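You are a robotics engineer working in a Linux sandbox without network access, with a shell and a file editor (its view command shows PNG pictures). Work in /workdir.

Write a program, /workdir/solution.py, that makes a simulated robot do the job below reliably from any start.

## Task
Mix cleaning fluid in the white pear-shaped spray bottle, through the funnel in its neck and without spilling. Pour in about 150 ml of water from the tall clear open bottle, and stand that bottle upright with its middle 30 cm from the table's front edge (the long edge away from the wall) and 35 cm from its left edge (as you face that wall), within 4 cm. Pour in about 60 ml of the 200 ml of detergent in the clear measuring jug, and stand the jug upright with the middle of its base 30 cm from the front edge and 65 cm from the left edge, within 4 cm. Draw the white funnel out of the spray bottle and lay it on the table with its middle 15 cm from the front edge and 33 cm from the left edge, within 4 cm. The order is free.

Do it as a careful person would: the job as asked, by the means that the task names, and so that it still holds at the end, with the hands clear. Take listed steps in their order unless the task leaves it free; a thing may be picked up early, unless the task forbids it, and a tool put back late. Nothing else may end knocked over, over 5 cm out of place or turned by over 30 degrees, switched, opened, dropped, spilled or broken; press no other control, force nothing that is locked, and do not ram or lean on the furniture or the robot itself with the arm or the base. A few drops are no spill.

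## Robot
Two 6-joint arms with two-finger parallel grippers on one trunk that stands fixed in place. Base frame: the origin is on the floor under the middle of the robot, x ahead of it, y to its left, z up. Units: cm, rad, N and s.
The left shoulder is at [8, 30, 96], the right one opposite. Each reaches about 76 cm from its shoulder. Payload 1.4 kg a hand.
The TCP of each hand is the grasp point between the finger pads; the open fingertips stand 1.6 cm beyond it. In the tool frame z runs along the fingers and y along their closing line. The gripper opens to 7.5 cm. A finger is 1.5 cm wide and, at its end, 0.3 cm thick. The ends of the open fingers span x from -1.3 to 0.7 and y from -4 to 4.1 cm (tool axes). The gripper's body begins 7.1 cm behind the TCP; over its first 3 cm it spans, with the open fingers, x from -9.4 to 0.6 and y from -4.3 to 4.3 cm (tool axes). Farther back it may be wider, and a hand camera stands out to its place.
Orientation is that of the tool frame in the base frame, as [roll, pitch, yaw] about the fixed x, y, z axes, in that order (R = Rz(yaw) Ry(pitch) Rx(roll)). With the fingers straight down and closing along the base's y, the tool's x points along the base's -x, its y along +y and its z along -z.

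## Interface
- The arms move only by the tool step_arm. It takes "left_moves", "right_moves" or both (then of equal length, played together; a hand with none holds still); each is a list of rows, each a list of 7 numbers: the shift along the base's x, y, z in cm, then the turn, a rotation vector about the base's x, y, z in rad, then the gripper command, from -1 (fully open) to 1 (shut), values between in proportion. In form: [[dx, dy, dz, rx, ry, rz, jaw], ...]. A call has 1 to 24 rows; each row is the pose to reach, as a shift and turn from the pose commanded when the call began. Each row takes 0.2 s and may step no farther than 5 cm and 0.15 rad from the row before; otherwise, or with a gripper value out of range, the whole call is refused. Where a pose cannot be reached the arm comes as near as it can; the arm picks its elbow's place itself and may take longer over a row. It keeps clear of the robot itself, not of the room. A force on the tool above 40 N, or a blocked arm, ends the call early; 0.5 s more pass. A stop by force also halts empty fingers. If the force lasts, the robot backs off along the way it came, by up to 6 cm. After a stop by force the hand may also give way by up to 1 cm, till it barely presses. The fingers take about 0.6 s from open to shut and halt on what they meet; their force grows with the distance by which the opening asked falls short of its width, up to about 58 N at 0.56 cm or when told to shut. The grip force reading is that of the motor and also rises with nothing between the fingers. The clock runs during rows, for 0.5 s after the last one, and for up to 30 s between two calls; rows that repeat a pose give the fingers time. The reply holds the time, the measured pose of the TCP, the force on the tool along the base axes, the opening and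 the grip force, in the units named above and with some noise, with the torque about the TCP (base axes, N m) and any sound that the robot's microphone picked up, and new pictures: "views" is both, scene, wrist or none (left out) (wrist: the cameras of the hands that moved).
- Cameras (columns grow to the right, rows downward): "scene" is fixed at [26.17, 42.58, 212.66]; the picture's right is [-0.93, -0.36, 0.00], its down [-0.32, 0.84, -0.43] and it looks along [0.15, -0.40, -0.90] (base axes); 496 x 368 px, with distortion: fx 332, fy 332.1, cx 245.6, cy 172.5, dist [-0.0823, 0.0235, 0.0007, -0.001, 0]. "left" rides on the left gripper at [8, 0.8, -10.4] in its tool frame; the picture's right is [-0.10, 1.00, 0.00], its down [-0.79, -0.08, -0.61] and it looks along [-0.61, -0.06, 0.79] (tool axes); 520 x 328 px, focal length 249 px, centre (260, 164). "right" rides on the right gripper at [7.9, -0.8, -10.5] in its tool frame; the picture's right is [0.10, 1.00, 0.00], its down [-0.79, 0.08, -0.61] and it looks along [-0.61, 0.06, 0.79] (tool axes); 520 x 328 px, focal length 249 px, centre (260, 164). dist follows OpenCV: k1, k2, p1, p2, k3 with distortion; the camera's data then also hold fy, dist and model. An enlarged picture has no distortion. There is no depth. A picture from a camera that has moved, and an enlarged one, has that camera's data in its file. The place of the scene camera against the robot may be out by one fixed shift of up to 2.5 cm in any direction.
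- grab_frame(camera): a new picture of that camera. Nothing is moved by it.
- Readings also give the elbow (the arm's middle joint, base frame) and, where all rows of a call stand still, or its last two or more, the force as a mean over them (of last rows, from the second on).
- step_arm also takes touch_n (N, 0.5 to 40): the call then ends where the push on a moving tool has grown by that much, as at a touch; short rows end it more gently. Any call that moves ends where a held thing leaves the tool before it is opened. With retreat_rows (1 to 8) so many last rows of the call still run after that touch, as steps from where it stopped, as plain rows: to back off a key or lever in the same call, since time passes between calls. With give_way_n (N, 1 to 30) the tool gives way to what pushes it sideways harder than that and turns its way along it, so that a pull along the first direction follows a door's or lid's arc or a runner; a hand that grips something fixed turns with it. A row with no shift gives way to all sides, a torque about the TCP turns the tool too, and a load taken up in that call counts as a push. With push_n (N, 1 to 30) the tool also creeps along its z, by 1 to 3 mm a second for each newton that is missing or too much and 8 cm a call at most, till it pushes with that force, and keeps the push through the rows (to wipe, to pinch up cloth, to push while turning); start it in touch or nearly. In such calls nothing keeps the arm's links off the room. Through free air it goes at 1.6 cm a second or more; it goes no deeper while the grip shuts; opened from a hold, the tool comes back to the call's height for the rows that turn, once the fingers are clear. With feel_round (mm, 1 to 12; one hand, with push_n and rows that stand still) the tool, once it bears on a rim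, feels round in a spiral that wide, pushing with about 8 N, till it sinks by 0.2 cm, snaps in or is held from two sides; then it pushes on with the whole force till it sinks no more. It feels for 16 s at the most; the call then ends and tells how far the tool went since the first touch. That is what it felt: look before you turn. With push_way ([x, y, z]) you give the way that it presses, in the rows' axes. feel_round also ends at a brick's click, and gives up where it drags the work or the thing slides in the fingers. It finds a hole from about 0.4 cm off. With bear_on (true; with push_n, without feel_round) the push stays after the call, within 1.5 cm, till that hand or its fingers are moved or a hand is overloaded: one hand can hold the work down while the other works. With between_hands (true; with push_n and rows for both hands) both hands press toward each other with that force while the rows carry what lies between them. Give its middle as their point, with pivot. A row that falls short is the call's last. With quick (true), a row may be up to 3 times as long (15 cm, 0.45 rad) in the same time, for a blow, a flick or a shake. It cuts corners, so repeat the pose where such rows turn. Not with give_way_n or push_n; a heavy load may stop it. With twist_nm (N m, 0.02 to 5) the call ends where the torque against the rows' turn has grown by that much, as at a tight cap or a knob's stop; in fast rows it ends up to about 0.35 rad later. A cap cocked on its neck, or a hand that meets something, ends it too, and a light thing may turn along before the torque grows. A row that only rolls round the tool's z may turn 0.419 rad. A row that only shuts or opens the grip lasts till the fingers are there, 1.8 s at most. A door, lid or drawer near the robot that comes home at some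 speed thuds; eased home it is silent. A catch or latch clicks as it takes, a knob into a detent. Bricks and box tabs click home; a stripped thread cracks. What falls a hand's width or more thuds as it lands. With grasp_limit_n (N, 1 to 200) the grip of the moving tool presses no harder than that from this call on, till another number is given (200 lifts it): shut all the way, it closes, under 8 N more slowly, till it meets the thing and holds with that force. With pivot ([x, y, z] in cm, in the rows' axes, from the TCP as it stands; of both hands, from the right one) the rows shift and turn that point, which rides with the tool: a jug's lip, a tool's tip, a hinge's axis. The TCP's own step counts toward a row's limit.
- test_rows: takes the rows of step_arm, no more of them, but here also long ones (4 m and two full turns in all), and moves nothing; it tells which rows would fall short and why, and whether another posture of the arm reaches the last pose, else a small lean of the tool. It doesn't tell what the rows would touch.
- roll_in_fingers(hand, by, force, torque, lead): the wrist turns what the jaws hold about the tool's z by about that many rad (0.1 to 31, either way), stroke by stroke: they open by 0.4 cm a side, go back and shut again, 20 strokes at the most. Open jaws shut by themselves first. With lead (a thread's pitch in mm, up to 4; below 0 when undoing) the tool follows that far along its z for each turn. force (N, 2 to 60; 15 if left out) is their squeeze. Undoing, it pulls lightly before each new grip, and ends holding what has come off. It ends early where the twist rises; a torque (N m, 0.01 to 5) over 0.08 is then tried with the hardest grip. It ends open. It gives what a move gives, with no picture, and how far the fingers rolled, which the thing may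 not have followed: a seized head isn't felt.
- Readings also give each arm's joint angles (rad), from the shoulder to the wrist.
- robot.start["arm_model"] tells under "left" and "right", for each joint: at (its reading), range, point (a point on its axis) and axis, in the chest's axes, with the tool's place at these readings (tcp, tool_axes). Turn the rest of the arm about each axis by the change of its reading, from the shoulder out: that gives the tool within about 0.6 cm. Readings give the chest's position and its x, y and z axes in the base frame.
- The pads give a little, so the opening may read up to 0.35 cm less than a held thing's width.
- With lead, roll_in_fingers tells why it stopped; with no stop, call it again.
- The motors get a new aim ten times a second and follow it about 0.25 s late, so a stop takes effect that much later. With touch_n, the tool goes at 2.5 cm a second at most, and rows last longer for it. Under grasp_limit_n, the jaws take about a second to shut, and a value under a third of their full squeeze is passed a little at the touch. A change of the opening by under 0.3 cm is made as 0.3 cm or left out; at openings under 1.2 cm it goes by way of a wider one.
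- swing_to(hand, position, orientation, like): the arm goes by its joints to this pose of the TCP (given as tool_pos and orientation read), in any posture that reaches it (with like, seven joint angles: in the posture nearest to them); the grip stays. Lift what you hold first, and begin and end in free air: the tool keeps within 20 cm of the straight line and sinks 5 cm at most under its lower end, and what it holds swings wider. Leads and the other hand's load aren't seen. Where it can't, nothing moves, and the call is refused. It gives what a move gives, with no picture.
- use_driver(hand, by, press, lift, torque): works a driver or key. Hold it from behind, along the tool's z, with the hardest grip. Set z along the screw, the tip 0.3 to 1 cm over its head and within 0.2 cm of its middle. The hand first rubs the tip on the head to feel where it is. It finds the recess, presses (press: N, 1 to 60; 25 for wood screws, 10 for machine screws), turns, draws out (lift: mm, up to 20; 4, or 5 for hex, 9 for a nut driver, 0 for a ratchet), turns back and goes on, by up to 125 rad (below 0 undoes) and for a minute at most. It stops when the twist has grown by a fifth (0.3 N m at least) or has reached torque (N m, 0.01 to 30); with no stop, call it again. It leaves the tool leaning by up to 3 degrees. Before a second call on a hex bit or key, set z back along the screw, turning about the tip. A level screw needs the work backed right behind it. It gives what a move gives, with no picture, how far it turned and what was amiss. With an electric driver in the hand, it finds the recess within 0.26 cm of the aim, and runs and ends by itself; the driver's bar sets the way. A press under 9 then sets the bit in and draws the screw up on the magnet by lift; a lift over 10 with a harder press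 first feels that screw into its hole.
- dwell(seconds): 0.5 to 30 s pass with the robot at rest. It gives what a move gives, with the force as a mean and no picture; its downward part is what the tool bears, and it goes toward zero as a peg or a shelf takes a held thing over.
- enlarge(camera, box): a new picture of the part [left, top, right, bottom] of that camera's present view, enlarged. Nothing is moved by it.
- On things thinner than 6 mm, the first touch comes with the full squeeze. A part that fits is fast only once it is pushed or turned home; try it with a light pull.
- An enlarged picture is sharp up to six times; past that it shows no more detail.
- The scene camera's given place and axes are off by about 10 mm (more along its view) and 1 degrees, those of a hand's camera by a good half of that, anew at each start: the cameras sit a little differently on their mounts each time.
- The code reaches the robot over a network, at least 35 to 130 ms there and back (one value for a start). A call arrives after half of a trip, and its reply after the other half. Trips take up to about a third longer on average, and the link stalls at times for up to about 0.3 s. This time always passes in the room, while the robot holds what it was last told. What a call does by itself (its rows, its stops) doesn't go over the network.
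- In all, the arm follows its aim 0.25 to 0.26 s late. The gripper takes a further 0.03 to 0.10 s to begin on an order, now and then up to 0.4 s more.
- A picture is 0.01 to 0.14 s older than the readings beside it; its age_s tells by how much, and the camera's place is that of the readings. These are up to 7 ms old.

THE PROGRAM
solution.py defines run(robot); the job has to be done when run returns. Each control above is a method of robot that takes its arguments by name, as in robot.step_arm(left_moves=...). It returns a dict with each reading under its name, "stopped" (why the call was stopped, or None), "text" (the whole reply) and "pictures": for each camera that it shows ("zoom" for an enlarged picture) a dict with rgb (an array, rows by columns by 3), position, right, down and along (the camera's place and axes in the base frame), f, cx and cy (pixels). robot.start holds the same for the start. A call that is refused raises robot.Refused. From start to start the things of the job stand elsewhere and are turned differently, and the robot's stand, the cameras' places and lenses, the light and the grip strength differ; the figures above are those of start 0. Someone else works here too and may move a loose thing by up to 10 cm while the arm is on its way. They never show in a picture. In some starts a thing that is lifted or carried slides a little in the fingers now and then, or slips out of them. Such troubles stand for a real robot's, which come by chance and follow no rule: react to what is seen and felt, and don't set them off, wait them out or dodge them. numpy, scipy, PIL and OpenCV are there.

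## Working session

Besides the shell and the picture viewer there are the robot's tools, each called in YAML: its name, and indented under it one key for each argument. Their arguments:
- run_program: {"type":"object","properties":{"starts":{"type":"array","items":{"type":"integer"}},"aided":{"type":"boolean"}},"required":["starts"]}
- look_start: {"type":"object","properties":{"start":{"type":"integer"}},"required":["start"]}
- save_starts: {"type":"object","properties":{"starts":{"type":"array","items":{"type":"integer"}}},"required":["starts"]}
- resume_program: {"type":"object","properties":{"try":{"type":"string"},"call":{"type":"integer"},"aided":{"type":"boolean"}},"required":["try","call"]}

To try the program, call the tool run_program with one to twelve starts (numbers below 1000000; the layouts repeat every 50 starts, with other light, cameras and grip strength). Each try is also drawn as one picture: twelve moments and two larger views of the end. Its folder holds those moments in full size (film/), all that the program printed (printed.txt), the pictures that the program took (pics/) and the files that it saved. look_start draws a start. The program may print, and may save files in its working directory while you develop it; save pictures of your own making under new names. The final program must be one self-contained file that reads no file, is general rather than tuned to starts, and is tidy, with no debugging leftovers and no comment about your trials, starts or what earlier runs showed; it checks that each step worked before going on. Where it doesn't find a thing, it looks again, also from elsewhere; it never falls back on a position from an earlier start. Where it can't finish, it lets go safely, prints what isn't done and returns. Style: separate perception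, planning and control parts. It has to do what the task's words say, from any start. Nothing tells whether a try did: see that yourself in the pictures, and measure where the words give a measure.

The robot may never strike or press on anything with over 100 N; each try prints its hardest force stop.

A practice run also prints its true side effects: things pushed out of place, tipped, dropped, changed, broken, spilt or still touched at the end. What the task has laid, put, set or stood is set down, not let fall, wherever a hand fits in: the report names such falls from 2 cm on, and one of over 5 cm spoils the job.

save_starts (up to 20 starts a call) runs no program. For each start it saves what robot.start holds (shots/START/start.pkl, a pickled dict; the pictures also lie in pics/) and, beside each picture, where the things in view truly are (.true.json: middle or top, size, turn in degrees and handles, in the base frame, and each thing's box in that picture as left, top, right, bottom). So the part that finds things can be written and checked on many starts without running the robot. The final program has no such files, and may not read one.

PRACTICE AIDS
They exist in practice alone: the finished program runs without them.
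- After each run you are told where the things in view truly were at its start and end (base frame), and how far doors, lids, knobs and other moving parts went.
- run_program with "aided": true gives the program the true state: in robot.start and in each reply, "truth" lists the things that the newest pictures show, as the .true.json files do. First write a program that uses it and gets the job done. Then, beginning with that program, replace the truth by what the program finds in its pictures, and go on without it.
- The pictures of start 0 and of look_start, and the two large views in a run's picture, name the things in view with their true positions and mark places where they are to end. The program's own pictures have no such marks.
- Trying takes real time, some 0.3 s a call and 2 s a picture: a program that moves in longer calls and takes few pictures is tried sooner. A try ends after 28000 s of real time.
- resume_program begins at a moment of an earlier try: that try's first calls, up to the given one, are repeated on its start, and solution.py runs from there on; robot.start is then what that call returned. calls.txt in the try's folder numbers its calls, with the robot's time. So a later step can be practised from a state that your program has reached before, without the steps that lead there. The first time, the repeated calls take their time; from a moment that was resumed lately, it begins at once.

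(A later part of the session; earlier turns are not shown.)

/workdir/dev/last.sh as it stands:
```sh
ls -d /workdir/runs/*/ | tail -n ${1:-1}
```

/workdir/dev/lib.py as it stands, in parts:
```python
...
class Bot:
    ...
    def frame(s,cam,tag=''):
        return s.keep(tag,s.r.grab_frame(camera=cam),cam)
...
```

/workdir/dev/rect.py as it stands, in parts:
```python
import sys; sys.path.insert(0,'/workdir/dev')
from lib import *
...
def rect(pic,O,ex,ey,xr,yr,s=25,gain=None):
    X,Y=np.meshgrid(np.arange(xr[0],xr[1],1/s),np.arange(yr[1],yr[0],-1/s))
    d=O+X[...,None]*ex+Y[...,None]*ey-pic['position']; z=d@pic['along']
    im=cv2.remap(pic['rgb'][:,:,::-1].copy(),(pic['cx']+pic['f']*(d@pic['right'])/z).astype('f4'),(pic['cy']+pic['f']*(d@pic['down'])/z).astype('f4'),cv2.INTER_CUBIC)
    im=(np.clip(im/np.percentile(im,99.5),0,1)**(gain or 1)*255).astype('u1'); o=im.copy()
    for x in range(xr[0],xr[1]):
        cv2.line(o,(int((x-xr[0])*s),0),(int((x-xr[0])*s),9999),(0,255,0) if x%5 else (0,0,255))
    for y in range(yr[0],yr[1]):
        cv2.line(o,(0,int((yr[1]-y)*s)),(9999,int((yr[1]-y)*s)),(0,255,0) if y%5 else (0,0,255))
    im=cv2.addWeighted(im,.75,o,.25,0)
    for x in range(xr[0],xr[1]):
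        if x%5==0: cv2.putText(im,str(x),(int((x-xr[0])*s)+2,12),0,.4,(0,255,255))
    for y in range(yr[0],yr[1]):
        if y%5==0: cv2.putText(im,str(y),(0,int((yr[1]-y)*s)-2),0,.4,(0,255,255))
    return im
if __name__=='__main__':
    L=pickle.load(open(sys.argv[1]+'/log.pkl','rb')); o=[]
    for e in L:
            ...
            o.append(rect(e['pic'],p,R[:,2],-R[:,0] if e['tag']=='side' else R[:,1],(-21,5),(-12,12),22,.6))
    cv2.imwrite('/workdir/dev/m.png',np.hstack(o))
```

run_program:
  starts: [2,4,5,6,9,11,14,15,18,20,27,38]
  aided: true

```text
start 2: the program ran to its end; ended at 14 s after 20 calls; force stops 0; side effects: none; picture: runs/010_start2/film.png
truly, at the start (base frame, cm): water bottle middle [57.8, 16.1, 103.4], turned 61.0 degrees; spray bottle middle [59.6, -2.3, 100.2], turned -82.0 degrees; brown table top [74.5, -15.0, 92.0], turned -90.0 degrees; measuring jug middle [51.4, -32.3, 99.2], turned 171.0 degrees; funnel middle [59.5, -1.4, 109.4], turned -81.0 degrees; spray head middle [65.3, -42.0, 93.5], turned to -0.0 degrees (shut 0.0, open 360.0); spray nozzle middle [67.7, -46.2, 93.0], turned to 90.0 degrees (shut 0.0, open 180.0)
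truly, at the end (base frame, cm): water bottle middle [57.8, 16.1, 103.4], turned 61.0 degrees; spray bottle middle [59.6, -2.3, 100.2], turned -82.0 degrees; brown table top [74.5, -15.0, 92.0], turned -90.0 degrees; measuring jug middle [51.4, -32.3, 99.2], turned 171.0 degrees; funnel middle [59.5, -1.4, 109.4], turned -81.0 degrees; spray head middle [65.3, -42.0, 93.5], turned to -0.0 degrees (shut 0.0, open 360.0); spray head collar middle [68.1, -39.6, 93.8], turned 130.0 degrees; spray nozzle middle [67.7, -46.2, 93.0], turned to 90.0 degrees (shut 0.0, open 180.0); spray head trigger middle [69.6, -43.3, 93.4], turned to -0.0 degrees (shut 0.0, open 20.0); paper tissue middle [87.4, 22.9, 96.9], its own corners [[85.9, 28.6, 101.4], [85.9, 28.6, 92.4], [93.4, 23.2, 92.4], [93.4, 23.2, 101.4]], 7% lying open
truly, parts that move: spray head turns from 0 (shut) to 360 (open) degrees: -0 at the start, -0 to -0 on the way, -0 at the end; spray nozzle turns from 0 (shut) to 180 (open) degrees: 90 at the start, 90 to 90 on the way, 90 at the end; spray head trigger turns from 0 (shut) to 20 (open) degrees: -0 at the start, -0 to -0 on the way, -0 at the end

start 4: the program ran to its end; ended at 12 s after 20 calls; force stops 0; side effects: none; picture: runs/010_start4/film.png
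truly, at the start (base frame, cm): water bottle middle [55.0, 19.2, 103.4], turned -164.0 degrees; spray bottle middle [55.0, -1.9, 100.2], turned -1.0 degrees; brown table top [74.5, -15.0, 92.0], turned -90.0 degrees; measuring jug middle [52.8, -36.6, 99.2], turned 96.0 degrees; funnel middle [54.1, -1.9, 109.4], turned -1.0 degrees; spray head middle [65.3, -42.0, 93.5], turned to -0.0 degrees (shut 0.0, open 360.0)
truly, at the end (base frame, cm): water bottle middle [55.0, 19.2, 103.4], turned -164.0 degrees; spray bottle middle [55.0, -1.9, 100.2], turned -1.0 degrees; brown table top [74.5, -15.0, 92.0], turned -90.0 degrees; measuring jug middle [52.8, -36.6, 99.2], turned 96.0 degrees; funnel middle [54.1, -1.9, 109.4], turned -1.0 degrees; spray head middle [65.3, -42.0, 93.5], turned to -0.0 degrees (shut 0.0, open 360.0); spray head collar middle [68.1, -39.6, 93.8], turned 130.0 degrees; spray nozzle middle [67.7, -46.2, 93.0], turned to 90.0 degrees (shut 0.0, open 180.0); spray head trigger middle [69.6, -43.3, 93.4], turned to -0.0 degrees (shut 0.0, open 20.0); dip tube middle [70.7, -37.5, 94.0], turned to -0.0 degrees (shut 0.0, open 60.0); dip tube middle [72.4, -36.2, 94.1], turned to -0.4 degrees (shut 0.0, open 60.0)
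truly, parts that move: spray head turns from 0 (shut) to 360 (open) degrees: -0 at the start, -0 to -0 on the way, -0 at the end; spray nozzle turns from 0 (shut) to 180 (open) degrees: 90 at the start, 90 to 90 on the way, 90 at the end; spray head trigger turns from 0 (shut) to 20 (open) degrees: -0 at the start, -0 to -0 on the way, -0 at the end; dip tube turns from 0 (shut) to 60 (open) degrees: -0 at the start, -0 to -0 on the way, -0 at the end; dip tube turns from 0 (shut) to 60 (open) degrees: -0 at the start, -0 to -0 on the way, -0 at the end; dip tube turns from 0 (shut) to 60 (open) degrees: -0.4 at the start, -0.4 to -0.4 on the way, -0.4 at the end

start 5: the program ran to its end; ended at 14 s after 20 calls; force stops 0; side effects: none; picture: runs/010_start5/film.png
truly, at the start (base frame, cm): water bottle middle [47.1, 12.0, 103.4], turned 110.0 degrees; spray bottle middle [45.5, -2.4, 100.2], turned -10.0 degrees; brown table top [69.5, -15.0, 92.0], turned -90.0 degrees; measuring jug middle [51.9, -22.2, 99.2], turned 8.0 degrees; funnel middle [44.6, -2.2, 109.4], turned -10.0 degrees; spray head middle [60.3, -42.0, 93.5], turned to -0.0 degrees (shut 0.0, open 360.0); spray head collar middle [63.1, -39.6, 93.8], turned 130.0 degrees; spray head trigger middle [64.6, -43.3, 93.4], turned to -0.0 degrees (shut 0.0, open 20.0)
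truly, at the end (base frame, cm): water bottle middle [47.1, 12.0, 103.4], turned 110.0 degrees; spray bottle middle [45.5, -2.4, 100.2], turned -10.0 degrees; brown table top [69.5, -15.0, 92.0], turned -90.0 degrees; measuring jug middle [51.9, -22.2, 99.2], turned 8.0 degrees; funnel middle [44.6, -2.2, 109.4], turned -10.0 degrees; spray head middle [60.3, -42.0, 93.5], turned to -0.0 degrees (shut 0.0, open 360.0); spray head collar middle [63.1, -39.6, 93.8], turned 130.0 degrees; dip tube middle [65.7, -37.5, 94.0], turned to -0.0 degrees (shut 0.0, open 60.0); dip tube middle [67.4, -36.2, 94.1], turned to -0.4 degrees (shut 0.0, open 60.0); spray head trigger middle [64.6, -43.3, 93.4], turned to -0.0 degrees (shut 0.0, open 20.0); spray nozzle middle [62.7, -46.2, 93.0], turned to 90.0 degrees (shut 0.0, open 180.0); dip tube middle [71.4, -34.3, 93.8], turned to -0.6 degrees (shut 0.0, open 60.0); dip tube middle [73.6, -34.1, 93.5], turned to -0.0 degrees (shut 0.0, open 60.0); dip tube middle [75.9, -34.4, 93.2], turned to -0.6 degrees (shut 0.0, open 60.0)
truly, parts that move: spray head turns from 0 (shut) to 360 (open) degrees: -0 at the start, -0 to -0 on the way, -0 at the end; spray head trigger turns from 0 (shut) to 20 (open) degrees: -0 at the start, -0 to -0 on the way, -0 at the end; spray nozzle turns from 0 (shut) to 180 (open) degrees: 90 at the start, 90 to 90 on the way, 90 at the end; dip tube turns from 0 (shut) to 60 (open) degrees: -0 at the start, -0 to -0 on the way, -0 at the end; dip tube turns from 0 (shut) to 60 (open) degrees: -0 at the start, -0 to -0 on the way, -0 at the end; dip tube turns from 0 (shut) to 60 (open) degrees: -0.4 at the start, -0.4 to -0.4 on the way, -0.4 at the end; dip tube turns from 0 (shut) to 60 (open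) degrees: -0.6 at the start, -0.6 to -0.6 on the way, -0.6 at the end; dip tube turns from 0 (shut) to 60 (open) degrees: -0 at the start, -0 to -0 on the way, -0 at the end

start 6: the program ran to its end; ended at 13 s after 20 calls; force stops 0; side effects: none; picture: runs/010_start6/film.png
truly, at the start (base frame, cm): water bottle middle [54.6, 15.3, 103.4], turned -40.0 degrees; spray bottle middle [57.2, -12.5, 100.2], turned 179.0 degrees; brown table top [74.5, -25.0, 92.0], turned -90.0 degrees; measuring jug middle [48.8, -30.8, 99.2], turned -48.0 degrees; funnel middle [58.1, -12.5, 109.4], turned 180.0 degrees; spray head middle [65.3, -52.0, 93.5], turned to -0.0 degrees (shut 0.0, open 360.0)
truly, at the end (base frame, cm): water bottle middle [54.6, 15.3, 103.4], turned -40.0 degrees; spray bottle middle [57.2, -12.5, 100.2], turned 179.0 degrees; brown table top [74.5, -25.0, 92.0], turned -90.0 degrees; measuring jug middle [48.8, -30.8, 99.2], turned -48.0 degrees; funnel middle [58.1, -12.5, 109.4], turned 180.0 degrees; spray head middle [65.3, -52.0, 93.5], turned to -0.0 degrees (shut 0.0, open 360.0); spray head collar middle [68.1, -49.6, 93.8], turned 130.0 degrees; spray head trigger middle [69.6, -53.3, 93.4], turned to -0.0 degrees (shut 0.0, open 20.0); spray nozzle middle [67.7, -56.2, 93.0], turned to 90.0 degrees (shut 0.0, open 180.0)
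truly, parts that move: spray head turns from 0 (shut) to 360 (open) degrees: -0 at the start, -0 to -0 on the way, -0 at the end; spray head trigger turns from 0 (shut) to 20 (open) degrees: -0 at the start, -0 to -0 on the way, -0 at the end; spray nozzle turns from 0 (shut) to 180 (open) degrees: 90 at the start, 90 to 90 on the way, 90 at the end

start 9: the program ran to its end; ended at 13 s after 20 calls; force stops 0; side effects: none; picture: runs/010_start9/film.png
truly, at the start (base frame, cm): water bottle middle [52.7, 25.0, 103.4], turned 50.0 degrees; spray bottle middle [50.0, 1.0, 100.2], turned -90.0 degrees; brown table top [69.5, -10.0, 92.0], turned -90.0 degrees; measuring jug middle [38.2, -22.1, 99.2], turned 83.0 degrees; funnel middle [50.0, 1.9, 109.4], turned -90.0 degrees; spray head middle [60.3, -37.0, 93.5], turned to -0.0 degrees (shut 0.0, open 360.0); spray nozzle middle [62.7, -41.2, 93.0], turned to 90.0 degrees (shut 0.0, open 180.0); spray head collar middle [63.1, -34.6, 93.8], turned 130.0 degrees; spray head trigger middle [64.6, -38.3, 93.4], turned to -0.0 degrees (shut 0.0, open 20.0)
truly, at the end (base frame, cm): water bottle middle [52.7, 25.0, 103.4], turned 50.0 degrees; spray bottle middle [50.0, 1.0, 100.2], turned -90.0 degrees; brown table top [69.5, -10.0, 92.0], turned -90.0 degrees; measuring jug middle [38.2, -22.1, 99.2], turned 83.0 degrees; funnel middle [50.0, 1.9, 109.4], turned -90.0 degrees; spray head middle [60.3, -37.0, 93.5], turned to -0.0 degrees (shut 0.0, open 360.0); spray head collar middle [63.1, -34.6, 93.8], turned 130.0 degrees; spray nozzle middle [62.7, -41.2, 93.0], turned to 90.0 degrees (shut 0.0, open 180.0); spray head trigger middle [64.6, -38.3, 93.4], turned to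 -0.0 degrees (shut 0.0, open 20.0); paper tissue middle [82.4, 27.9, 96.9], its own corners [[80.9, 33.6, 101.4], [80.9, 33.6, 92.4], [88.4, 28.2, 92.4], [88.4, 28.2, 101.4]], 7% lying open
truly, parts that move: spray head turns from 0 (shut) to 360 (open) degrees: -0 at the start, -0 to -0 on the way, -0 at the end; spray nozzle turns from 0 (shut) to 180 (open) degrees: 90 at the start, 90 to 90 on the way, 90 at the end; spray head trigger turns from 0 (shut) to 20 (open) degrees: -0 at the start, -0 to -0 on the way, -0 at the end

start 11: the program ran to its end; ended at 13 s after 20 calls; force stops 0; side effects: none; picture: runs/010_start11/film.png
truly, at the start (base frame, cm): water bottle middle [55.4, 1.9, 103.4], turned -161.0 degrees; spray bottle middle [56.5, -21.8, 100.2], turned -2.0 degrees; brown table top [74.5, -35.0, 92.0], turned -90.0 degrees; measuring jug middle [48.8, -40.2, 99.2], turned 8.0 degrees; funnel middle [55.6, -21.8, 109.4], turned -2.0 degrees
truly, at the end (base frame, cm): water bottle middle [55.4, 1.9, 103.4], turned -161.0 degrees; spray bottle middle [56.5, -21.8, 100.2], turned -2.0 degrees; brown table top [74.5, -35.0, 92.0], turned -90.0 degrees; measuring jug middle [48.8, -40.2, 99.2], turned 8.0 degrees; funnel middle [55.6, -21.8, 109.4], turned -2.0 degrees; spray head middle [65.3, -62.0, 93.5], turned to -0.0 degrees (shut 0.0, open 360.0); spray head collar middle [68.1, -59.6, 93.8], turned 130.0 degrees; spray head trigger middle [69.6, -63.3, 93.4], turned to -0.0 degrees (shut 0.0, open 20.0)
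truly, parts that move: spray head turns from 0 (shut) to 360 (open) degrees: -0 at the start, -0 to -0 on the way, -0 at the end; spray head trigger turns from 0 (shut) to 20 (open) degrees: -0 at the start, -0 to -0 on the way, -0 at the end

start 14: the program ran to its end; ended at 12 s after 20 calls; force stops 0; side effects: none; picture: runs/010_start14/film.png
truly, at the start (base frame, cm): water bottle middle [53.6, 26.5, 103.4], turned -89.0 degrees; spray bottle middle [52.6, 1.1, 100.2], turned -3.0 degrees; brown table top [69.5, -10.0, 92.0], turned -90.0 degrees; measuring jug middle [49.7, -23.5, 99.2], turned -173.0 degrees; funnel middle [51.7, 1.2, 109.4], turned -3.0 degrees; spray head middle [60.3, -37.0, 93.5], turned to -0.0 degrees (shut 0.0, open 360.0); spray nozzle middle [62.7, -41.2, 93.0], turned to 90.0 degrees (shut 0.0, open 180.0); spray head collar middle [63.1, -34.6, 93.8], turned 130.0 degrees; spray head trigger middle [64.6, -38.3, 93.4], turned to -0.0 degrees (shut 0.0, open 20.0)
truly, at the end (base frame, cm): water bottle middle [53.6, 26.5, 103.4], turned -89.0 degrees; spray bottle middle [52.6, 1.1, 100.2], turned -3.0 degrees; brown table top [69.5, -10.0, 92.0], turned -90.0 degrees; measuring jug middle [49.7, -23.5, 99.2], turned -173.0 degrees; funnel middle [51.7, 1.2, 109.4], turned -3.0 degrees; spray head middle [60.3, -37.0, 93.5], turned to -0.0 degrees (shut 0.0, open 360.0); spray head collar middle [63.1, -34.6, 93.8], turned 130.0 degrees; spray nozzle middle [62.7, -41.2, 93.0], turned to 90.0 degrees (shut 0.0, open 180.0); spray head trigger middle [64.6, -38.3, 93.4], turned to -0.0 degrees (shut 0.0, open 20.0); paper tissue middle [82.4, 27.9, 96.9], its own corners [[80.9, 33.6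, 101.4], [80.9, 33.6, 92.4], [88.4, 28.2, 92.4], [88.4, 28.2, 101.4]], 7% lying open
truly, parts that move: spray head turns from 0 (shut) to 360 (open) degrees: -0 at the start, -0 to -0 on the way, -0 at the end; spray nozzle turns from 0 (shut) to 180 (open) degrees: 90 at the start, 90 to 90 on the way, 90 at the end; spray head trigger turns from 0 (shut) to 20 (open) degrees: -0 at the start, -0 to -0 on the way, -0 at the end

start 15: the program ran to its end; ended at 14 s after 20 calls; force stops 0; side effects: none; picture: runs/010_start15/film.png
truly, at the start (base frame, cm): water bottle middle [56.1, -3.0, 103.4], turned 89.0 degrees; spray bottle middle [55.0, -14.0, 100.2], turned -90.0 degrees; brown table top [74.5, -25.0, 92.0], turned -90.0 degrees; measuring jug middle [47.8, -44.2, 99.2], turned -84.0 degrees; funnel middle [55.0, -13.1, 109.4], turned -90.0 degrees; spray head middle [65.3, -52.0, 93.5], turned to -0.0 degrees (shut 0.0, open 360.0)
truly, at the end (base frame, cm): water bottle middle [56.1, -3.0, 103.4], turned 89.0 degrees; spray bottle middle [55.0, -14.0, 100.2], turned -90.0 degrees; brown table top [74.5, -25.0, 92.0], turned -90.0 degrees; measuring jug middle [47.8, -44.2, 99.2], turned -84.0 degrees; funnel middle [55.0, -13.1, 109.4], turned -90.0 degrees; spray head middle [65.3, -52.0, 93.5], turned to -0.0 degrees (shut 0.0, open 360.0); spray head collar middle [68.1, -49.6, 93.8], turned 130.0 degrees; spray nozzle middle [67.7, -56.2, 93.0], turned to 90.0 degrees (shut 0.0, open 180.0); spray head trigger middle [69.6, -53.3, 93.4], turned to -0.0 degrees (shut 0.0, open 20.0); paper tissue middle [87.4, 12.9, 96.9], its own corners [[85.9, 18.6, 101.4], [85.9, 18.6, 92.4], [93.4, 13.2, 92.4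], [93.4, 13.2, 101.4]], 7% lying open
truly, parts that move: spray head turns from 0 (shut) to 360 (open) degrees: -0 at the start, -0 to -0 on the way, -0 at the end; spray head trigger turns from 0 (shut) to 20 (open) degrees: -0 at the start, -0 to -0 on the way, -0 at the end; spray nozzle turns from 0 (shut) to 180 (open) degrees: 90 at the start, 90 to 90 on the way, 90 at the end

start 18: the program ran to its end; ended at 14 s after 20 calls; force stops 0; side effects: none; picture: runs/010_start18/film.png
truly, at the start (base frame, cm): water bottle middle [58.3, 17.9, 103.4], turned 113.0 degrees; spray bottle middle [55.0, -4.0, 100.2], turned -90.0 degrees; brown table top [74.5, -15.0, 92.0], turned -90.0 degrees; measuring jug middle [41.1, -19.0, 99.2], turned 90.0 degrees; funnel middle [55.0, -3.1, 109.4], turned -90.0 degrees; spray head middle [65.3, -42.0, 93.5], turned to -0.0 degrees (shut 0.0, open 360.0); spray nozzle middle [67.7, -46.2, 93.0], turned to 90.0 degrees (shut 0.0, open 180.0)
truly, at the end (base frame, cm): water bottle middle [58.3, 17.9, 103.4], turned 113.0 degrees; spray bottle middle [55.0, -4.0, 100.2], turned -90.0 degrees; brown table top [74.5, -15.0, 92.0], turned -90.0 degrees; measuring jug middle [41.1, -19.0, 99.2], turned 90.0 degrees; funnel middle [55.0, -3.1, 109.4], turned -90.0 degrees; spray head middle [65.3, -42.0, 93.5], turned to -0.0 degrees (shut 0.0, open 360.0); spray head collar middle [68.1, -39.6, 93.8], turned 130.0 degrees; paper tissue middle [87.4, 22.9, 96.9], its own corners [[85.9, 28.6, 101.4], [85.9, 28.6, 92.4], [93.4, 23.2, 92.4], [93.4, 23.2, 101.4]], 7% lying open
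truly, parts that move: spray head turns from 0 (shut) to 360 (open) degrees: -0 at the start, -0 to -0 on the way, -0 at the end; spray nozzle turns from 0 (shut) to 180 (open) degrees: 90 at the start, 90 to 90 on the way, 90 at the end; spray head trigger turns from 0 (shut) to 20 (open) degrees: -0 at the start, -0 to -0 on the way, -0 at the end

start 20: the program ran to its end; ended at 11 s after 20 calls; force stops 0; side effects: none; picture: runs/010_start20/film.png
truly, at the start (base frame, cm): water bottle middle [46.1, 24.7, 103.4], turned -46.0 degrees; spray bottle middle [50.0, -2.5, 100.2], turned -180.0 degrees; brown table top [69.5, -15.0, 92.0], turned -90.0 degrees; measuring jug middle [57.0, -28.8, 99.2], turned 177.0 degrees; funnel middle [50.9, -2.5, 109.4], turned -179.0 degrees; spray head middle [60.3, -42.0, 93.5], turned to -0.0 degrees (shut 0.0, open 360.0); spray head collar middle [63.1, -39.6, 93.8], turned 130.0 degrees
truly, at the end (base frame, cm): water bottle middle [46.1, 24.7, 103.4], turned -46.0 degrees; spray bottle middle [50.0, -2.5, 100.2], turned -180.0 degrees; brown table top [69.5, -15.0, 92.0], turned -90.0 degrees; measuring jug middle [57.0, -28.8, 99.2], turned 177.0 degrees; funnel middle [50.9, -2.5, 109.4], turned -179.0 degrees; spray head middle [60.3, -42.0, 93.5], turned to -0.0 degrees (shut 0.0, open 360.0); spray head collar middle [63.1, -39.6, 93.8], turned 130.0 degrees; spray head trigger middle [64.6, -43.3, 93.4], turned to -0.0 degrees (shut 0.0, open 20.0); dip tube middle [67.4, -36.2, 94.1], turned to -0.4 degrees (shut 0.0, open 60.0); spray nozzle middle [62.7, -46.2, 93.0], turned to 90.0 degrees (shut 0.0, open 180.0); dip tube middle [71.4, -34.3, 93.8], turned to -0.6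 degrees (shut 0.0, open 60.0); dip tube middle [73.6, -34.1, 93.5], turned to -0.0 degrees (shut 0.0, open 60.0); dip tube middle [75.9, -34.4, 93.2], turned to -0.6 degrees (shut 0.0, open 60.0); dip tube middle [78.3, -35.1, 92.8], turned to -0.0 degrees (shut 0.0, open 60.0); bottle cap middle [80.0, -13.4, 93.6], turned -90.0 degrees
truly, parts that move: spray head turns from 0 (shut) to 360 (open) degrees: -0 at the start, -0 to -0 on the way, -0 at the end; spray nozzle turns from 0 (shut) to 180 (open) degrees: 90 at the start, 90 to 90 on the way, 90 at the end; spray head trigger turns from 0 (shut) to 20 (open) degrees: -0 at the start, -0 to -0 on the way, -0 at the end; dip tube turns from 0 (shut) to 60 (open) degrees: -0.4 at the start, -0.4 to -0.4 on the way, -0.4 at the end; dip tube turns from 0 (shut) to 60 (open) degrees: -0.4 at the start, -0.4 to -0.4 on the way, -0.4 at the end; dip tube turns from 0 (shut) to 60 (open) degrees: -0.6 at the start, -0.6 to -0.6 on the way, -0.6 at the end; dip tube turns from 0 (shut) to 60 (open) degrees: -0 at the start, -0 to -0 on the way, -0 at the end; dip tube turns from 0 (shut) to 60 (open) degrees: -0.6 at the start, -0.6 to -0.6 on the way, -0.6 at the end

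start 27: the program ran to its end; ended at 12 s after 20 calls; force stops 0; side effects: none; picture: runs/010_start27/film.png
truly, at the start (base frame, cm): water bottle middle [58.6, 22.0, 103.4], turned -72.0 degrees; spray bottle middle [57.4, -4.5, 100.2], turned -89.0 degrees; brown table top [74.5, -15.0, 92.0], turned -90.0 degrees; measuring jug middle [42.8, -22.1, 99.2], turned -178.0 degrees; funnel middle [57.4, -3.6, 109.4], turned -89.0 degrees; spray head middle [65.3, -42.0, 93.5], turned to -0.0 degrees (shut 0.0, open 360.0); spray head collar middle [68.1, -39.6, 93.8], turned 130.0 degrees
truly, at the end (base frame, cm): water bottle middle [58.6, 22.0, 103.4], turned -72.0 degrees; spray bottle middle [57.4, -4.5, 100.2], turned -89.0 degrees; brown table top [74.5, -15.0, 92.0], turned -90.0 degrees; measuring jug middle [42.8, -22.1, 99.2], turned -178.0 degrees; funnel middle [57.4, -3.6, 109.4], turned -89.0 degrees; spray head middle [65.3, -42.0, 93.5], turned to -0.0 degrees (shut 0.0, open 360.0); spray head collar middle [68.1, -39.6, 93.8], turned 130.0 degrees; spray nozzle middle [67.7, -46.2, 93.0], turned to 90.0 degrees (shut 0.0, open 180.0); spray head trigger middle [69.6, -43.3, 93.4], turned to -0.0 degrees (shut 0.0, open 20.0)
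truly, parts that move: spray head turns from 0 (shut) to 360 (open) degrees: -0 at the start, -0 to -0 on the way, -0 at the end; spray nozzle turns from 0 (shut) to 180 (open) degrees: 90 at the start, 90 to 90 on the way, 90 at the end; spray head trigger turns from 0 (shut) to 20 (open) degrees: -0 at the start, -0 to -0 on the way, -0 at the end

start 38: the program ran to its end; ended at 13 s after 20 calls; force stops 0; side effects: none; picture: runs/010_start38/film.png
truly, at the start (base frame, cm): water bottle middle [52.0, 20.1, 103.4], turned -155.0 degrees; spray bottle middle [50.0, 1.0, 100.2], turned -90.0 degrees; brown table top [69.5, -10.0, 92.0], turned -90.0 degrees; measuring jug middle [41.0, -19.7, 99.2], turned -173.0 degrees; funnel middle [50.0, 1.9, 109.4], turned -90.0 degrees; spray head middle [60.3, -37.0, 93.5], turned to -0.0 degrees (shut 0.0, open 360.0); spray nozzle middle [62.7, -41.2, 93.0], turned to 90.0 degrees (shut 0.0, open 180.0); spray head collar middle [63.1, -34.6, 93.8], turned 130.0 degrees; spray head trigger middle [64.6, -38.3, 93.4], turned to -0.0 degrees (shut 0.0, open 20.0)
truly, at the end (base frame, cm): water bottle middle [52.0, 20.1, 103.4], turned -155.0 degrees; spray bottle middle [50.0, 1.0, 100.2], turned -90.0 degrees; brown table top [69.5, -10.0, 92.0], turned -90.0 degrees; measuring jug middle [41.0, -19.7, 99.2], turned -173.0 degrees; funnel middle [50.0, 1.9, 109.4], turned -90.0 degrees; spray head middle [60.3, -37.0, 93.5], turned to -0.0 degrees (shut 0.0, open 360.0); spray head collar middle [63.1, -34.6, 93.8], turned 130.0 degrees; spray nozzle middle [62.7, -41.2, 93.0], turned to 90.0 degrees (shut 0.0, open 180.0); spray head trigger middle [64.6, -38.3, 93.4],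 turned to -0.0 degrees (shut 0.0, open 20.0)
truly, parts that move: spray head turns from 0 (shut) to 360 (open) degrees: -0 at the start, -0 to -0 on the way, -0 at the end; spray nozzle turns from 0 (shut) to 180 (open) degrees: 90 at the start, 90 to 90 on the way, 90 at the end; spray head trigger turns from 0 (shut) to 20 (open) degrees: -0 at the start, -0 to -0 on the way, -0 at the end
```

```bash
cd /workdir && mkdir -p dev/src
cat > dev/src/10_geometry.py <<'E'
"""Mix cleaning fluid in a spray bottle: pour water and detergent through the funnel, then clear it away.

Parts: geometry, models, perception, planning, control, and the job itself.
Lengths are in cm, volumes in ml, forces in N, angles in rad; a pose is a 4 x 4 matrix.
"""
import itertools

import cv2
import numpy as np
from scipy import ndimage
from scipy.spatial.transform import Rotation

# ----------------------------------------------------------------------------------------------
# Geometry
# ----------------------------------------------------------------------------------------------

DEG = np.pi / 180
UP = np.array([0.0, 0.0, 1.0])


def unit(v):
    return v / (np.linalg.norm(v, axis=-1, keepdims=True) + 1e-12)


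def wrap(angle):
    return (angle + np.pi) % (2 * np.pi) - np.pi


def heading(angle):
    """The level unit vector(s) at this angle from the x axis."""
    angle = np.asarray(angle, float)
    return np.stack([np.cos(angle), np.sin(angle), np.zeros_like(angle)], -1)


def bearing(v):
    return np.arctan2(v[..., 1], v[..., 0])


def make_pose(position=(0, 0, 0), rotvec=(0, 0, 0)):
    pose = np.eye(4)
    pose[:3, :3] = cv2.Rodrigues(np.asarray(rotvec, float))[0]
    pose[:3, 3] = position
    return pose


def shift(x=0.0, y=0.0, z=0.0):
    return make_pose((x, y, z))


def turn(x=0.0, y=0.0, z=0.0):
    return make_pose(rotvec=(x, y, z))


def inverse(pose):
    return np.linalg.inv(pose)


def apply(pose, points):
    """Points (n, 3) or one point, moved by one pose or by each of a stack of poses."""
    points = np.asarray(points, float)
    if points.ndim == 1:
        return pose[..., :3, :3] @ points + pose[..., :3, 3]
    return points @ np.swapaxes(pose[..., :3, :3], -1, -2) + pose[..., None, :3, 3]


def nudge(step, centre):
    """The motion that turns by step[3:6] about the centre and shifts by step[0:3]."""
    pose = make_pose(rotvec=step[3:6])
    pose[:3, 3] = centre + step[:3] - pose[:3, :3] @ centre
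    return pose


def difference(pose, origin):
    """Shift and rotation vector from one pose to another, in the axes both are given in."""
    rotvec = Rotation.from_matrix(pose[:3, :3] @ origin[:3, :3].T).as_rotvec()
    return np.r_[pose[:3, 3] - origin[:3, 3], rotvec]


def tilt_of(pose):
    return np.arccos(np.clip(pose[2, 2], -1, 1))


def between(start, end, step=2.0, angle=0.08):
    """Evenly spaced poses on the straight way from start (left out) to end."""
    change = difference(end, start)
    count = int(np.ceil(max(np.linalg.norm(change[:3]) / step, np.linalg.norm(change[3:]) / angle, 1)))
    parts = np.linspace(0, 1, count + 1)[1:, None]
    poses = np.tile(np.eye(4), (count, 1, 1))
    poses[:, :3, :3] = Rotation.from_rotvec(parts * change[3:]).as_matrix() @ start[:3, :3]
    poses[:, :3, 3] = start[:3, 3] + parts * change[:3]
    return poses


def resample(points, spacing):
    """A polyline with its points evenly spaced."""
    points = np.asarray(points, float)
    length = np.r_[0, np.cumsum(np.linalg.norm(np.diff(points, axis=0), axis=1))]
    at = np.linspace(0, length[-1], max(2, int(round(length[-1] / spacing)) + 1))
    return np.stack([np.interp(at, length, column) for column in points.T], -1)


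def lattice(*axes):
    return np.stack(np.meshgrid(*axes, indexing="ij"), -1).reshape(-1, len(axes))


def span(half, step):
    count = int(round(half / step))
    return np.arange(-count, count + 1) * step
E
cat > dev/src/20_shapes.py <<'E'
# ----------------------------------------------------------------------------------------------
# Models: outlines of the things
#
# An outline is a function from the eye's place to the points and tangents of the edges seen from
# there, all in the thing's own frame: the origin lies under its axis and z points up.
# ----------------------------------------------------------------------------------------------

SPACING = 0.35


def curve(points, spacing=SPACING):
    """An edge that is seen from everywhere."""
    points = resample(points, spacing)
    tangents = unit(np.gradient(points, axis=0))
    return lambda eye: (points, tangents)


def ring(radius, height):
    return curve(radius * heading(np.linspace(0, 2 * np.pi, 90)) + height * UP)


def revolved(profile, opaque=False):
    """The silhouette of a solid of revolution, whose profile lists (radius, height) from below."""
    fine = ndimage.gaussian_filter1d(resample(profile, 0.01), 8, axis=0, mode="nearest")[30:-30]
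    radius, height = fine.T
    inward, outward = unit(np.gradient(fine, axis=0)).T

    def outline(eye):
        cosine = (radius + inward * (eye[2] - height) / np.maximum(outward, 1e-6)) / np.hypot(*eye[:2])
        seen = np.abs(cosine) < 1
        angle = np.arccos(np.clip(cosine, -1, 1))
        steps = np.hypot(0.01, radius * np.gradient(angle)) * seen
        picks = np.unique(np.searchsorted(np.cumsum(steps), np.arange(SPACING / 2, steps.sum(), SPACING)))
        radial = heading(bearing(eye) + np.r_[angle[picks], -angle[picks]])
        picks = np.r_[picks, picks]
        points = radius[picks, None] * radial + height[picks, None] * UP
        rays = unit(eye - points)
        tangents = unit(np.cross(outward[picks, None] * radial - inward[picks, None] * UP, rays))
        if opaque:
            probes = points + np.arange(1.0, 22.0)[:, None, None] * rays
            walls = np.interp(probes[..., 2], height, radius, left=0, right=0)
            clear = (np.hypot(probes[..., 0], probes[..., 1]) > walls - 0.1).all(0)
            points, tangents = points[clear], tangents[clear]
        return points, tangents

    return outline


def bent_bar(path, thickness, width):
    """The silhouette of an oval bar along a path of (x, z) points; its width lies along y."""
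    path = ndimage.gaussian_filter1d(resample(path, SPACING), 1, axis=0, mode="nearest")
    middle = np.insert(path, 1, 0, axis=1)
    along = unit(np.gradient(middle, axis=0))
    wide = np.array([0, width / 2, 0])
    thick = np.cross(along, [0, thickness / 2, 0])

    def outline(eye):
        side = unit(np.cross(along, eye - middle))
        share = unit(np.stack([(side * thick).sum(1), side @ wide], -1))
        reach = share[:, :1] * thick + share[:, 1:] * wide
        return np.r_[middle + reach, middle - reach], np.r_[along, along]

    return outline


def joined(*outlines):
    return lambda eye: tuple(map(np.concatenate, zip(*(outline(eye) for outline in outlines))))
E
cat > dev/src/30_vision.py <<'E'
# ----------------------------------------------------------------------------------------------
# Perception: fitting outlines to pictures
# ----------------------------------------------------------------------------------------------


class Picture:
    """An undistorted picture, its pinhole camera and its edges."""

    def __init__(self, rgb, focal, centre):
        self.rgb = np.asarray(rgb, np.float32)
        self.focal = focal
        self.centre = np.asarray(centre, float)
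        self.hidden = np.zeros(self.rgb.shape[:2], np.uint8)
        smooth = cv2.GaussianBlur(self.rgb, (0, 0), 0.9)
        dx, dy = (cv2.Sobel(smooth, cv2.CV_32F, a, 1 - a, scale=1 / 8) for a in (1, 0))
        self.tensor = np.stack([(dx * dx).sum(2), (dx * dy).sum(2), (dy * dy).sum(2)], -1)
        self.grain = float(np.median(self.tensor[::3, ::3, 0] + self.tensor[::3, ::3, 2])) + 0.05
        self._fields = {}

    def project(self, points):
        """Pixels of points given in the camera's frame."""
        return self.centre + self.focal * points[..., :2] / np.maximum(points[..., 2:], 0.1)

    def shows(self, pixels):
        rows, columns = self.hidden.shape
        x, y = np.rint(pixels[..., 0]).astype(int), np.rint(pixels[..., 1]).astype(int)
        inside = (x > 2) & (x < columns - 3) & (y > 2) & (y < rows - 3)
        return inside & (self.hidden[y * inside, x * inside] == 0)

    def hide(self, corners, margin):
        """Leaves out of all fits what lies behind a convex body, given in the camera's frame."""
        hull = cv2.convexHull(np.rint(np.clip(self.project(corners), -9000, 9000)).astype(np.int32))
        cv2.fillConvexPoly(self.hidden, hull, 1)
        cv2.polylines(self.hidden, [hull], True, 1, 2 * margin)

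    def field(self, blur):
        """Edge directions as vectors of twice the angle, of length near 1 on any clear edge."""
        if blur not in self._fields:
            xx, xy, yy = np.moveaxis(cv2.GaussianBlur(self.tensor, (0, 0), 0.6), -1, 0)
            field = np.stack([xx - yy, 2 * xy], -1) / (xx + yy + 5 * self.grain)[..., None]
            self._fields[blur] = cv2.GaussianBlur(field, (0, 0), blur) if blur else field
        return self._fields[blur]


def sample(image, pixels):
    """The image's values at pixels of shape (n, m, 2)."""
    pixels = pixels.astype(np.float32)
    return cv2.remap(image, pixels[..., 0], pixels[..., 1], cv2.INTER_LINEAR, borderMode=cv2.BORDER_REPLICATE)


def trace(picture, poses, points, tangents):
    """Pixels and normals of edge points, for poses of the thing in the camera's frame."""
    pixels = picture.project(apply(poses, points))
    along = unit(picture.project(apply(poses, points + 0.05 * tangents)) - pixels)
    return pixels, along[..., ::-1] * [1, -1]


def agreement(picture, outline, poses, blur=0):
    """For each of some nearby poses in the camera's frame, the share (to 1) of the outline that lies on edges."""
    points, tangents = outline(inverse(poses[len(poses) // 2])[:3, 3])
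    if blur:
        points, tangents = points[::2], tangents[::2]
    scores = []
    for part in np.array_split(poses, len(poses) // 1500 + 1):
        pixels, normals = trace(picture, part, points, tangents)
        field = sample(picture.field(blur), pixels)
        x, y = normals[..., 0], normals[..., 1]
        match = np.maximum(field[..., 0] * (x * x - y * y) + field[..., 1] * 2 * x * y, -0.3)
        shown = picture.shows(pixels)
        scores.append((match * shown).sum(1) / (0.9 * shown.sum(1) + 0.1 * len(points)))
    return np.concatenate(scores)


def nearest_edges(picture, pixels, normals, reach):
    """How far along each normal the likeliest edge lies, and how much it is to be trusted."""
    steps = np.arange(-reach - 1, reach + 1.25, 0.5)
    probes = pixels[:, None] + steps[:, None] * normals[:, None]
    aside = (normals[:, ::-1] * [1.5, -1.5])[:, None]
    xx, xy, yy = np.moveaxis(sum(sample(picture.tensor, probes + k * aside) for k in (-1, 0, 1)) / 3, -1, 0)
    x, y = normals[:, :1], normals[:, 1:]
    across = np.maximum(xx * x * x + 2 * xy * x * y + yy * y * y, 0)
    trust = np.maximum(2 * across - xx - yy, 0) / (xx + yy + 5 * picture.grain)
    strength = ndimage.gaussian_filter1d(np.sqrt(across), 0.8, axis=1)
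    before, at, after = strength[:, :-2], strength[:, 1:-1], strength[:, 2:]
    steps, trust = steps[1:-1], trust[:, 1:-1] * ((at >= before) & (at > after))
    best = np.arange(len(pixels)), (trust * at ** 0.25 * np.exp(-(steps / reach) ** 2)).argmax(1)
    fraction = (after - before)[best] / np.maximum((2 * at - before - after)[best], 1e-6) / 4
    return steps[best[1]] + np.clip(fraction, -0.25, 0.25), trust[best] ** 2 * picture.shows(pixels)


def refine(sightings, start, spread, reaches=(8, 5, 3, 2, 2)):
    """Pulls outlines onto the edges of pictures.

    sightings maps the unknowns to a list of (picture, outline, pose in the camera's frame); the
    unknowns are expected within their spread of zero. Returns them and the agreement reached.
    """
    values, spread = np.array(start, float), np.asarray(spread, float)
    for reach in reaches:
        matches = []
        for picture, outline, pose in sightings(values):
            points, tangents = outline(inverse(pose)[:3, 3])
            pixels, normals = trace(picture, pose, points, tangents)
            offsets, trust = nearest_edges(picture, pixels, normals, reach)
            matches.append((points, pixels + offsets[:, None] * normals, normals, trust))
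        trust = np.concatenate([match[3] for match in matches])

        def misses(guess):
            return np.concatenate([((picture.project(apply(pose, points)) - edges) * normals).sum(1)
                                   for (picture, _, pose), (points, edges, normals, _)
                                   in zip(sightings(guess), matches)])

        miss = misses(values)
        slopes = np.stack([(misses(values + 0.01 * step) - miss) / 0.01 for step in np.diag(spread)], 1)
        step = np.zeros(len(values))
        for _ in range(4):
            weights = trust / (1 + ((miss + slopes @ step) / (0.4 * reach)) ** 2) / (1.5 + 0.3 * reach) ** 2
            weighted = slopes.T * weights
            step = np.linalg.solve(weighted @ slopes + np.eye(len(values)), -weighted @ miss - values / spread)
        values += step * spread
    return values, np.mean([agreement(picture, outline, pose[None])[0] for picture, outline, pose in sightings(values)])


def best_apart(scores, places, count, distance):
    """Indices of the best scores whose places lie at least this far from each other."""
    scores, chosen = scores.copy(), []
    while len(chosen) < count and np.isfinite(scores.max()):
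        chosen.append(scores.argmax())
        scores[np.linalg.norm(places - places[chosen[-1]], axis=1) < distance] = -np.inf
    return chosen
E
cat > dev/core.py <<'E'
import glob,pickle,json,os
for _f in sorted(glob.glob('/workdir/dev/src/*.py')): exec(compile(open(_f).read(),_f,'exec'))
np.set_printoptions(precision=2,suppress=True,linewidth=200)
def P_(d): return Picture(d['rgb'],d['f'],(d['cx'],d['cy']))
def campose(d):
    T=np.eye(4); U,_,V=np.linalg.svd(np.c_[d['right'],d['down'],d['along']]); T[:3,:3]=U@V; T[:3,3]=d['position']; return T
def truth(s):
    t={}
    for c in ('left','right','scene'): t.update({x['name']:x for x in json.load(open(f'/workdir/shots/{s%50}/pics/000_{c}.true.json'))['things']})
    j=t['measuring jug']; a=j['yaw']*DEG
    return dict(W=shift(*t['water bottle']['centre'][:2],92),S=shift(*t['spray bottle']['centre'][:2],92)@turn(z=t['funnel']['yaw']*DEG+np.pi),
      J=shift(*j['centre'][:2],92)@turn(z=a+np.pi)@shift(1.35),T=np.array(t['brown table']['top']))
def draw(pic,items,k=1,text='',crop=None):
    im=pic.rgb[:,:,::-1]; im=(np.clip(im/np.percentile(im,99.7),0,1)**.7*255).astype('u1'); im[pic.hidden>0,0]//=2
    im=cv2.resize(im,None,fx=k,fy=k,interpolation=cv2.INTER_CUBIC)
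    for (o,T),c in zip(items,[(0,255,0),(0,0,255),(0,255,255),(255,0,255)]*9):
        px=pic.project(apply(T,o(inverse(T)[:3,3])[0]))
        for u in (px+.5)*k-.5:
            if np.abs(u).max()<9999: cv2.circle(im,tuple(int(x) for x in np.rint(u*8)),5,c,-1,cv2.LINE_AA,3)
    if crop:
        c=((px.min(0)+px.max(0))/2*k); im=cv2.getRectSubPix(im,crop,tuple(map(float,c)))
    cv2.putText(im,text,(3,13),0,.45,(0,255,255)); return im
def sheet(ims,n,out='/workdir/dev/m.png',k=1):
    H=max(i.shape[0] for i in ims); W=max(i.shape[1] for i in ims)
    ims=[cv2.copyMakeBorder(i,0,H-i.shape[0],0,W-i.shape[1],0) for i in ims]
    while len(ims)%n: ims.append(ims[0]*0)
    cv2.imwrite(out,cv2.resize(np.vstack([np.hstack(ims[i:i+n]) for i in range(0,len(ims),n)]),None,fx=k,fy=k,interpolation=cv2.INTER_AREA))
def logs(pat):
    for d in sorted(glob.glob('/workdir/runs/'+pat),key=lambda d:(d.split('/')[-1][:3],int(d.split('start')[1].split('_')[0]))):
        if os.path.exists(d+'/log.pkl'): yield int(d.split('start')[1].split('_')[0]),pickle.load(open(d+'/log.pkl','rb'))
E
cat > dev/shapefit.py <<'E'
import sys; sys.path.insert(0,'/workdir/dev')
from core import *
def mW(p): return joined(revolved([(0,0),(p['r']-.45,0),(p['r']-.12,.17),(p['r'],.55),(p['r'],p['h1']),(p['rn']+.05,p['h2']),(p['rn'],22.9),(0,22.9)]),ring(p['rm'],22.85))
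def mS(p):
    prof=[(0,0),(p['a0'],0),(p['a1'],.5),(p['a2'],1.2),(p['a3'],2.2),(p['a4'],3.5),(p['a5'],6),(p['a6'],9),(p['a7'],12),(p['a8'],13.5),(p['n'],14.2),(p['n'],16.5),(p['c0'],16.55),(p['c1'],p['hb']),(p['c2'],22.15),(p['c2'],22.3),(0,22.3)]
    a=np.linspace(-1.9,1.9,20); tab=np.r_[[[4.75,-1,22.3]],[p['tx'],0,22.3]+p['tr']*heading(a),[[4.75,1,22.3]]]
    return joined(revolved(prof[:-2],True),curve(p['R']*heading(np.linspace(.25,2*np.pi-.25,80))+22.3*UP),curve(tab,.2))
def mJ(p):
    a=np.linspace(-np.pi,np.pi,361); bump=np.interp(np.abs(a)/DEG,[0,4,8,14,20,28,38,50],[p['b%d'%i] for i in range(7)]+[0])
    rim=(p['R']+bump)[:,None]*heading(a)+(14.45-p['dip']*bump/1.3)[:,None]*UP
    c=p['cr']; t=np.linspace(0,np.pi/2,8)
    path=np.r_[[[6.2,p['hh0']]],np.c_[p['hx']-c+c*np.sin(t),p['hh']-c+c*np.cos(t)],[[p['hx2'],p['he']]]]
    return joined(revolved([(0,0),(p['r0']-.3,0),(p['r0'],.35),(p['r1'],14.2)]),curve(rim),bent_bar(path,p['th'],p['wd']))
PAR=dict(W=dict(r=2.88,h1=19.0,h2=20.3,rn=2.1,rm=2.05),
 S=dict(a0=4.2,a1=4.85,a2=5.2,a3=5.38,a4=5.28,a5=4.6,a6=3.5,a7=2.3,a8=1.7,n=1.33,c0=1.15,c1=4.6,hb=21.1,c2=4.65,R=4.8,tx=5.8,tr=.9),
 J=dict(R=5.95,b0=1.3,b1=1.22,b2=1.0,b3=.6,b4=.3,b5=.1,b6=.0,dip=0.,cr=1.8,hh0=13.2,hh=13.2,hx=9.4,hx2=9.3,he=3.4,r0=4.9,r1=5.85,th=1.1,wd=2.0))
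if os.path.exists('/workdir/dev/par.json'): PAR.update(json.load(open('/workdir/dev/par.json')))
M=dict(W=mW,S=mS,J=mJ)
def locate(pic,o,C,T,hand):
    mid=apply(T,[0,0,10.]); V=inverse(C); d=np.linalg.norm(mid-C[:3,3])
    st=d/pic.focal*3; g=lattice(span(6 if not hand else 4.5,st),span(6 if not hand else 4.5,st),[0] if not hand else [-1.5,0,1.5])
    poses=np.tile(V@T,(len(g),1,1)); poses[:,:3,3]+=g
    sc=agreement(pic,o,poses,2); c=apply(V,mid); best=None
    for i in best_apart(sc,g,3,1.):
        f=lambda x:[(pic,o,nudge(x,c)@V@T)]
        x,s=refine(f,np.r_[g[i],0,0,0],[3,3,1.5]+[(3 if hand else 1)*DEG]*3)
        if best is None or s>best[1]: best=(x,s,f(x)[0][2])
    return best
if __name__=='__main__':
  n=sys.argv[1]; p=PAR[n]; views=[]
  for s,L in list(logs('010*'))+list(logs('009*')):
    for e in L:
        if e['tag'] in(n,'h'+n) or (n=='S' and e['tag']=='hW'):
            pic=P_(e['pic']); C=campose(e['pic']); T=truth(s)[n]; hand=e['cam']!='scene'
            x,sc,pose=locate(pic,M[n](p),C,T,hand); views.append(dict(s=s,pic=pic,x=x,sc=sc,base=inverse(C)@T,c=apply(inverse(C)@T,[0,0,10.]),hand=hand))
  print([(v['s'],int(v['hand']),round(float(v['sc']),2)) for v in views])
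  keys=list(p); p0=dict(p)
  for it in range(int(sys.argv[2])):
    o=M[n](p); os_=[M[n]({**p,k:p[k]+.05}) for k in keys]; H=np.eye(len(keys))/.3**2; g=-np.array([p[k]-p0[k] for k in keys])/.3**2
    for v in views:
        pic=v['pic']; sp=np.array([3,3,1.5]+[(3 if v['hand'] else 1)*DEG]*3); f=lambda x:[(pic,o,nudge(x,v['c'])@v['base'])]
        v['x'],v['sc']=refine(f,v['x'],sp,(3,2)); T=f(v['x'])[0][2]
        if v['sc']<.45: continue
        eye=inverse(T)[:3,3]; P,Tn=o(eye); px,nm=trace(pic,T,P,Tn); off,w=nearest_edges(pic,px,nm,3 if it<3 else 2); w=w/(1+(off/1.2)**2)/4
        Js=[]
        for o2 in os_:
            q,qn=trace(pic,T,*o2(eye)); j=np.linalg.norm(px[:,None]-q,axis=2).argmin(1); m=unit(nm+qn[j]*np.sign((nm*qn[j]).sum(1))[:,None]); Js.append(np.clip(((q[j]-px)*m).sum(1)/.05,-1.5*pic.focal/T[2,3],1.5*pic.focal/T[2,3]))
        Js=np.array(Js).T; Jx=np.stack([((pic.project(apply(f(v['x']+.01*d)[0][2],P))-px)*nm).sum(1)/.01 for d in np.diag(sp)],1)
        A=(Jx.T*w)@Jx+np.eye(6); B=(Js.T*w)@Jx; gx=(Jx.T*w)@off-v['x']/sp
        H+=(Js.T*w)@Js-B@np.linalg.solve(A,B.T); g+=(Js.T*w)@off-B@np.linalg.solve(A,gx)
    for k,d in zip(keys,np.linalg.solve(H,g)): p[k]=round(float(p[k]+d),3)
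  print(p); print([(v['s'],int(v['hand']),round(float(v['sc']),2)) for v in views])
  print('scene depth errs',np.array([v['x'][2] for v in views if not v['hand']]))
  PAR[n]=p; json.dump(PAR,open('/workdir/dev/par.json','w'))
  o=M[n](p); sheet([draw(v['pic'],[(o,nudge(v['x'],v['c'])@v['base'])],1,'%d %.2f'%(v['s'],v['sc']),(270,300)) for v in views[:21]],7,'/workdir/dev/m%s.png'%n)
E
time python3 dev/shapefit.py J 8
```

```text
[(2, 0, 0.65), (2, 1, 0.57), (4, 0, 0.73), (4, 1, 0.59), (5, 0, 0.51), (5, 1, 0.74), (6, 0, 0.55), (6, 1, 0.52), (9, 0, 0.73), (9, 1, 0.62), (11, 0, 0.64), (11, 1, 0.72), (14, 0, 0.61), (14, 1, 0.59), (15, 0, 0.7), (15, 1, 0.55), (18, 0, 0.67), (18, 1, 0.56), (20, 0, 0.69), (20, 1, 0.5), (27, 0, 0.56), (27, 1, 0.46), (38, 0, 0.58), (38, 1, 0.58), (7, 1, 0.36)]
{'R': 5.938, 'b0': 1.176, 'b1': 1.134, 'b2': 0.966, 'b3': 0.625, 'b4': 0.309, 'b5': 0.073, 'b6': -0.001, 'dip': 0.04, 'cr': 1.8, 'hh0': 13.328, 'hh': 13.468, 'hx': 9.608, 'hx2': 9.08, 'he': 3.39, 'r0': 5.036, 'r1': 5.933, 'th': 1.309, 'wd': 1.923}
[(2, 0, 0.67), (2, 1, 0.57), (4, 0, 0.76), (4, 1, 0.6), (5, 0, 0.53), (5, 1, 0.74), (6, 0, 0.57), (6, 1, 0.54), (9, 0, 0.74), (9, 1, 0.65), (11, 0, 0.64), (11, 1, 0.73), (14, 0, 0.63), (14, 1, 0.61), (15, 0, 0.72), (15, 1, 0.57), (18, 0, 0.68), (18, 1, 0.57), (20, 0, 0.71), (20, 1, 0.51), (27, 0, 0.57), (27, 1, 0.47), (38, 0, 0.58), (38, 1, 0.59), (7, 1, 0.37)]
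scene depth errs [-1.42 -1.8   0.44 -1.29 -1.33 -1.79 -1.65 -1.25 -2.95 -0.24  0.14 -1.89]
real	0m16.727s
user	0m14.529s
sys	0m0.584s
```

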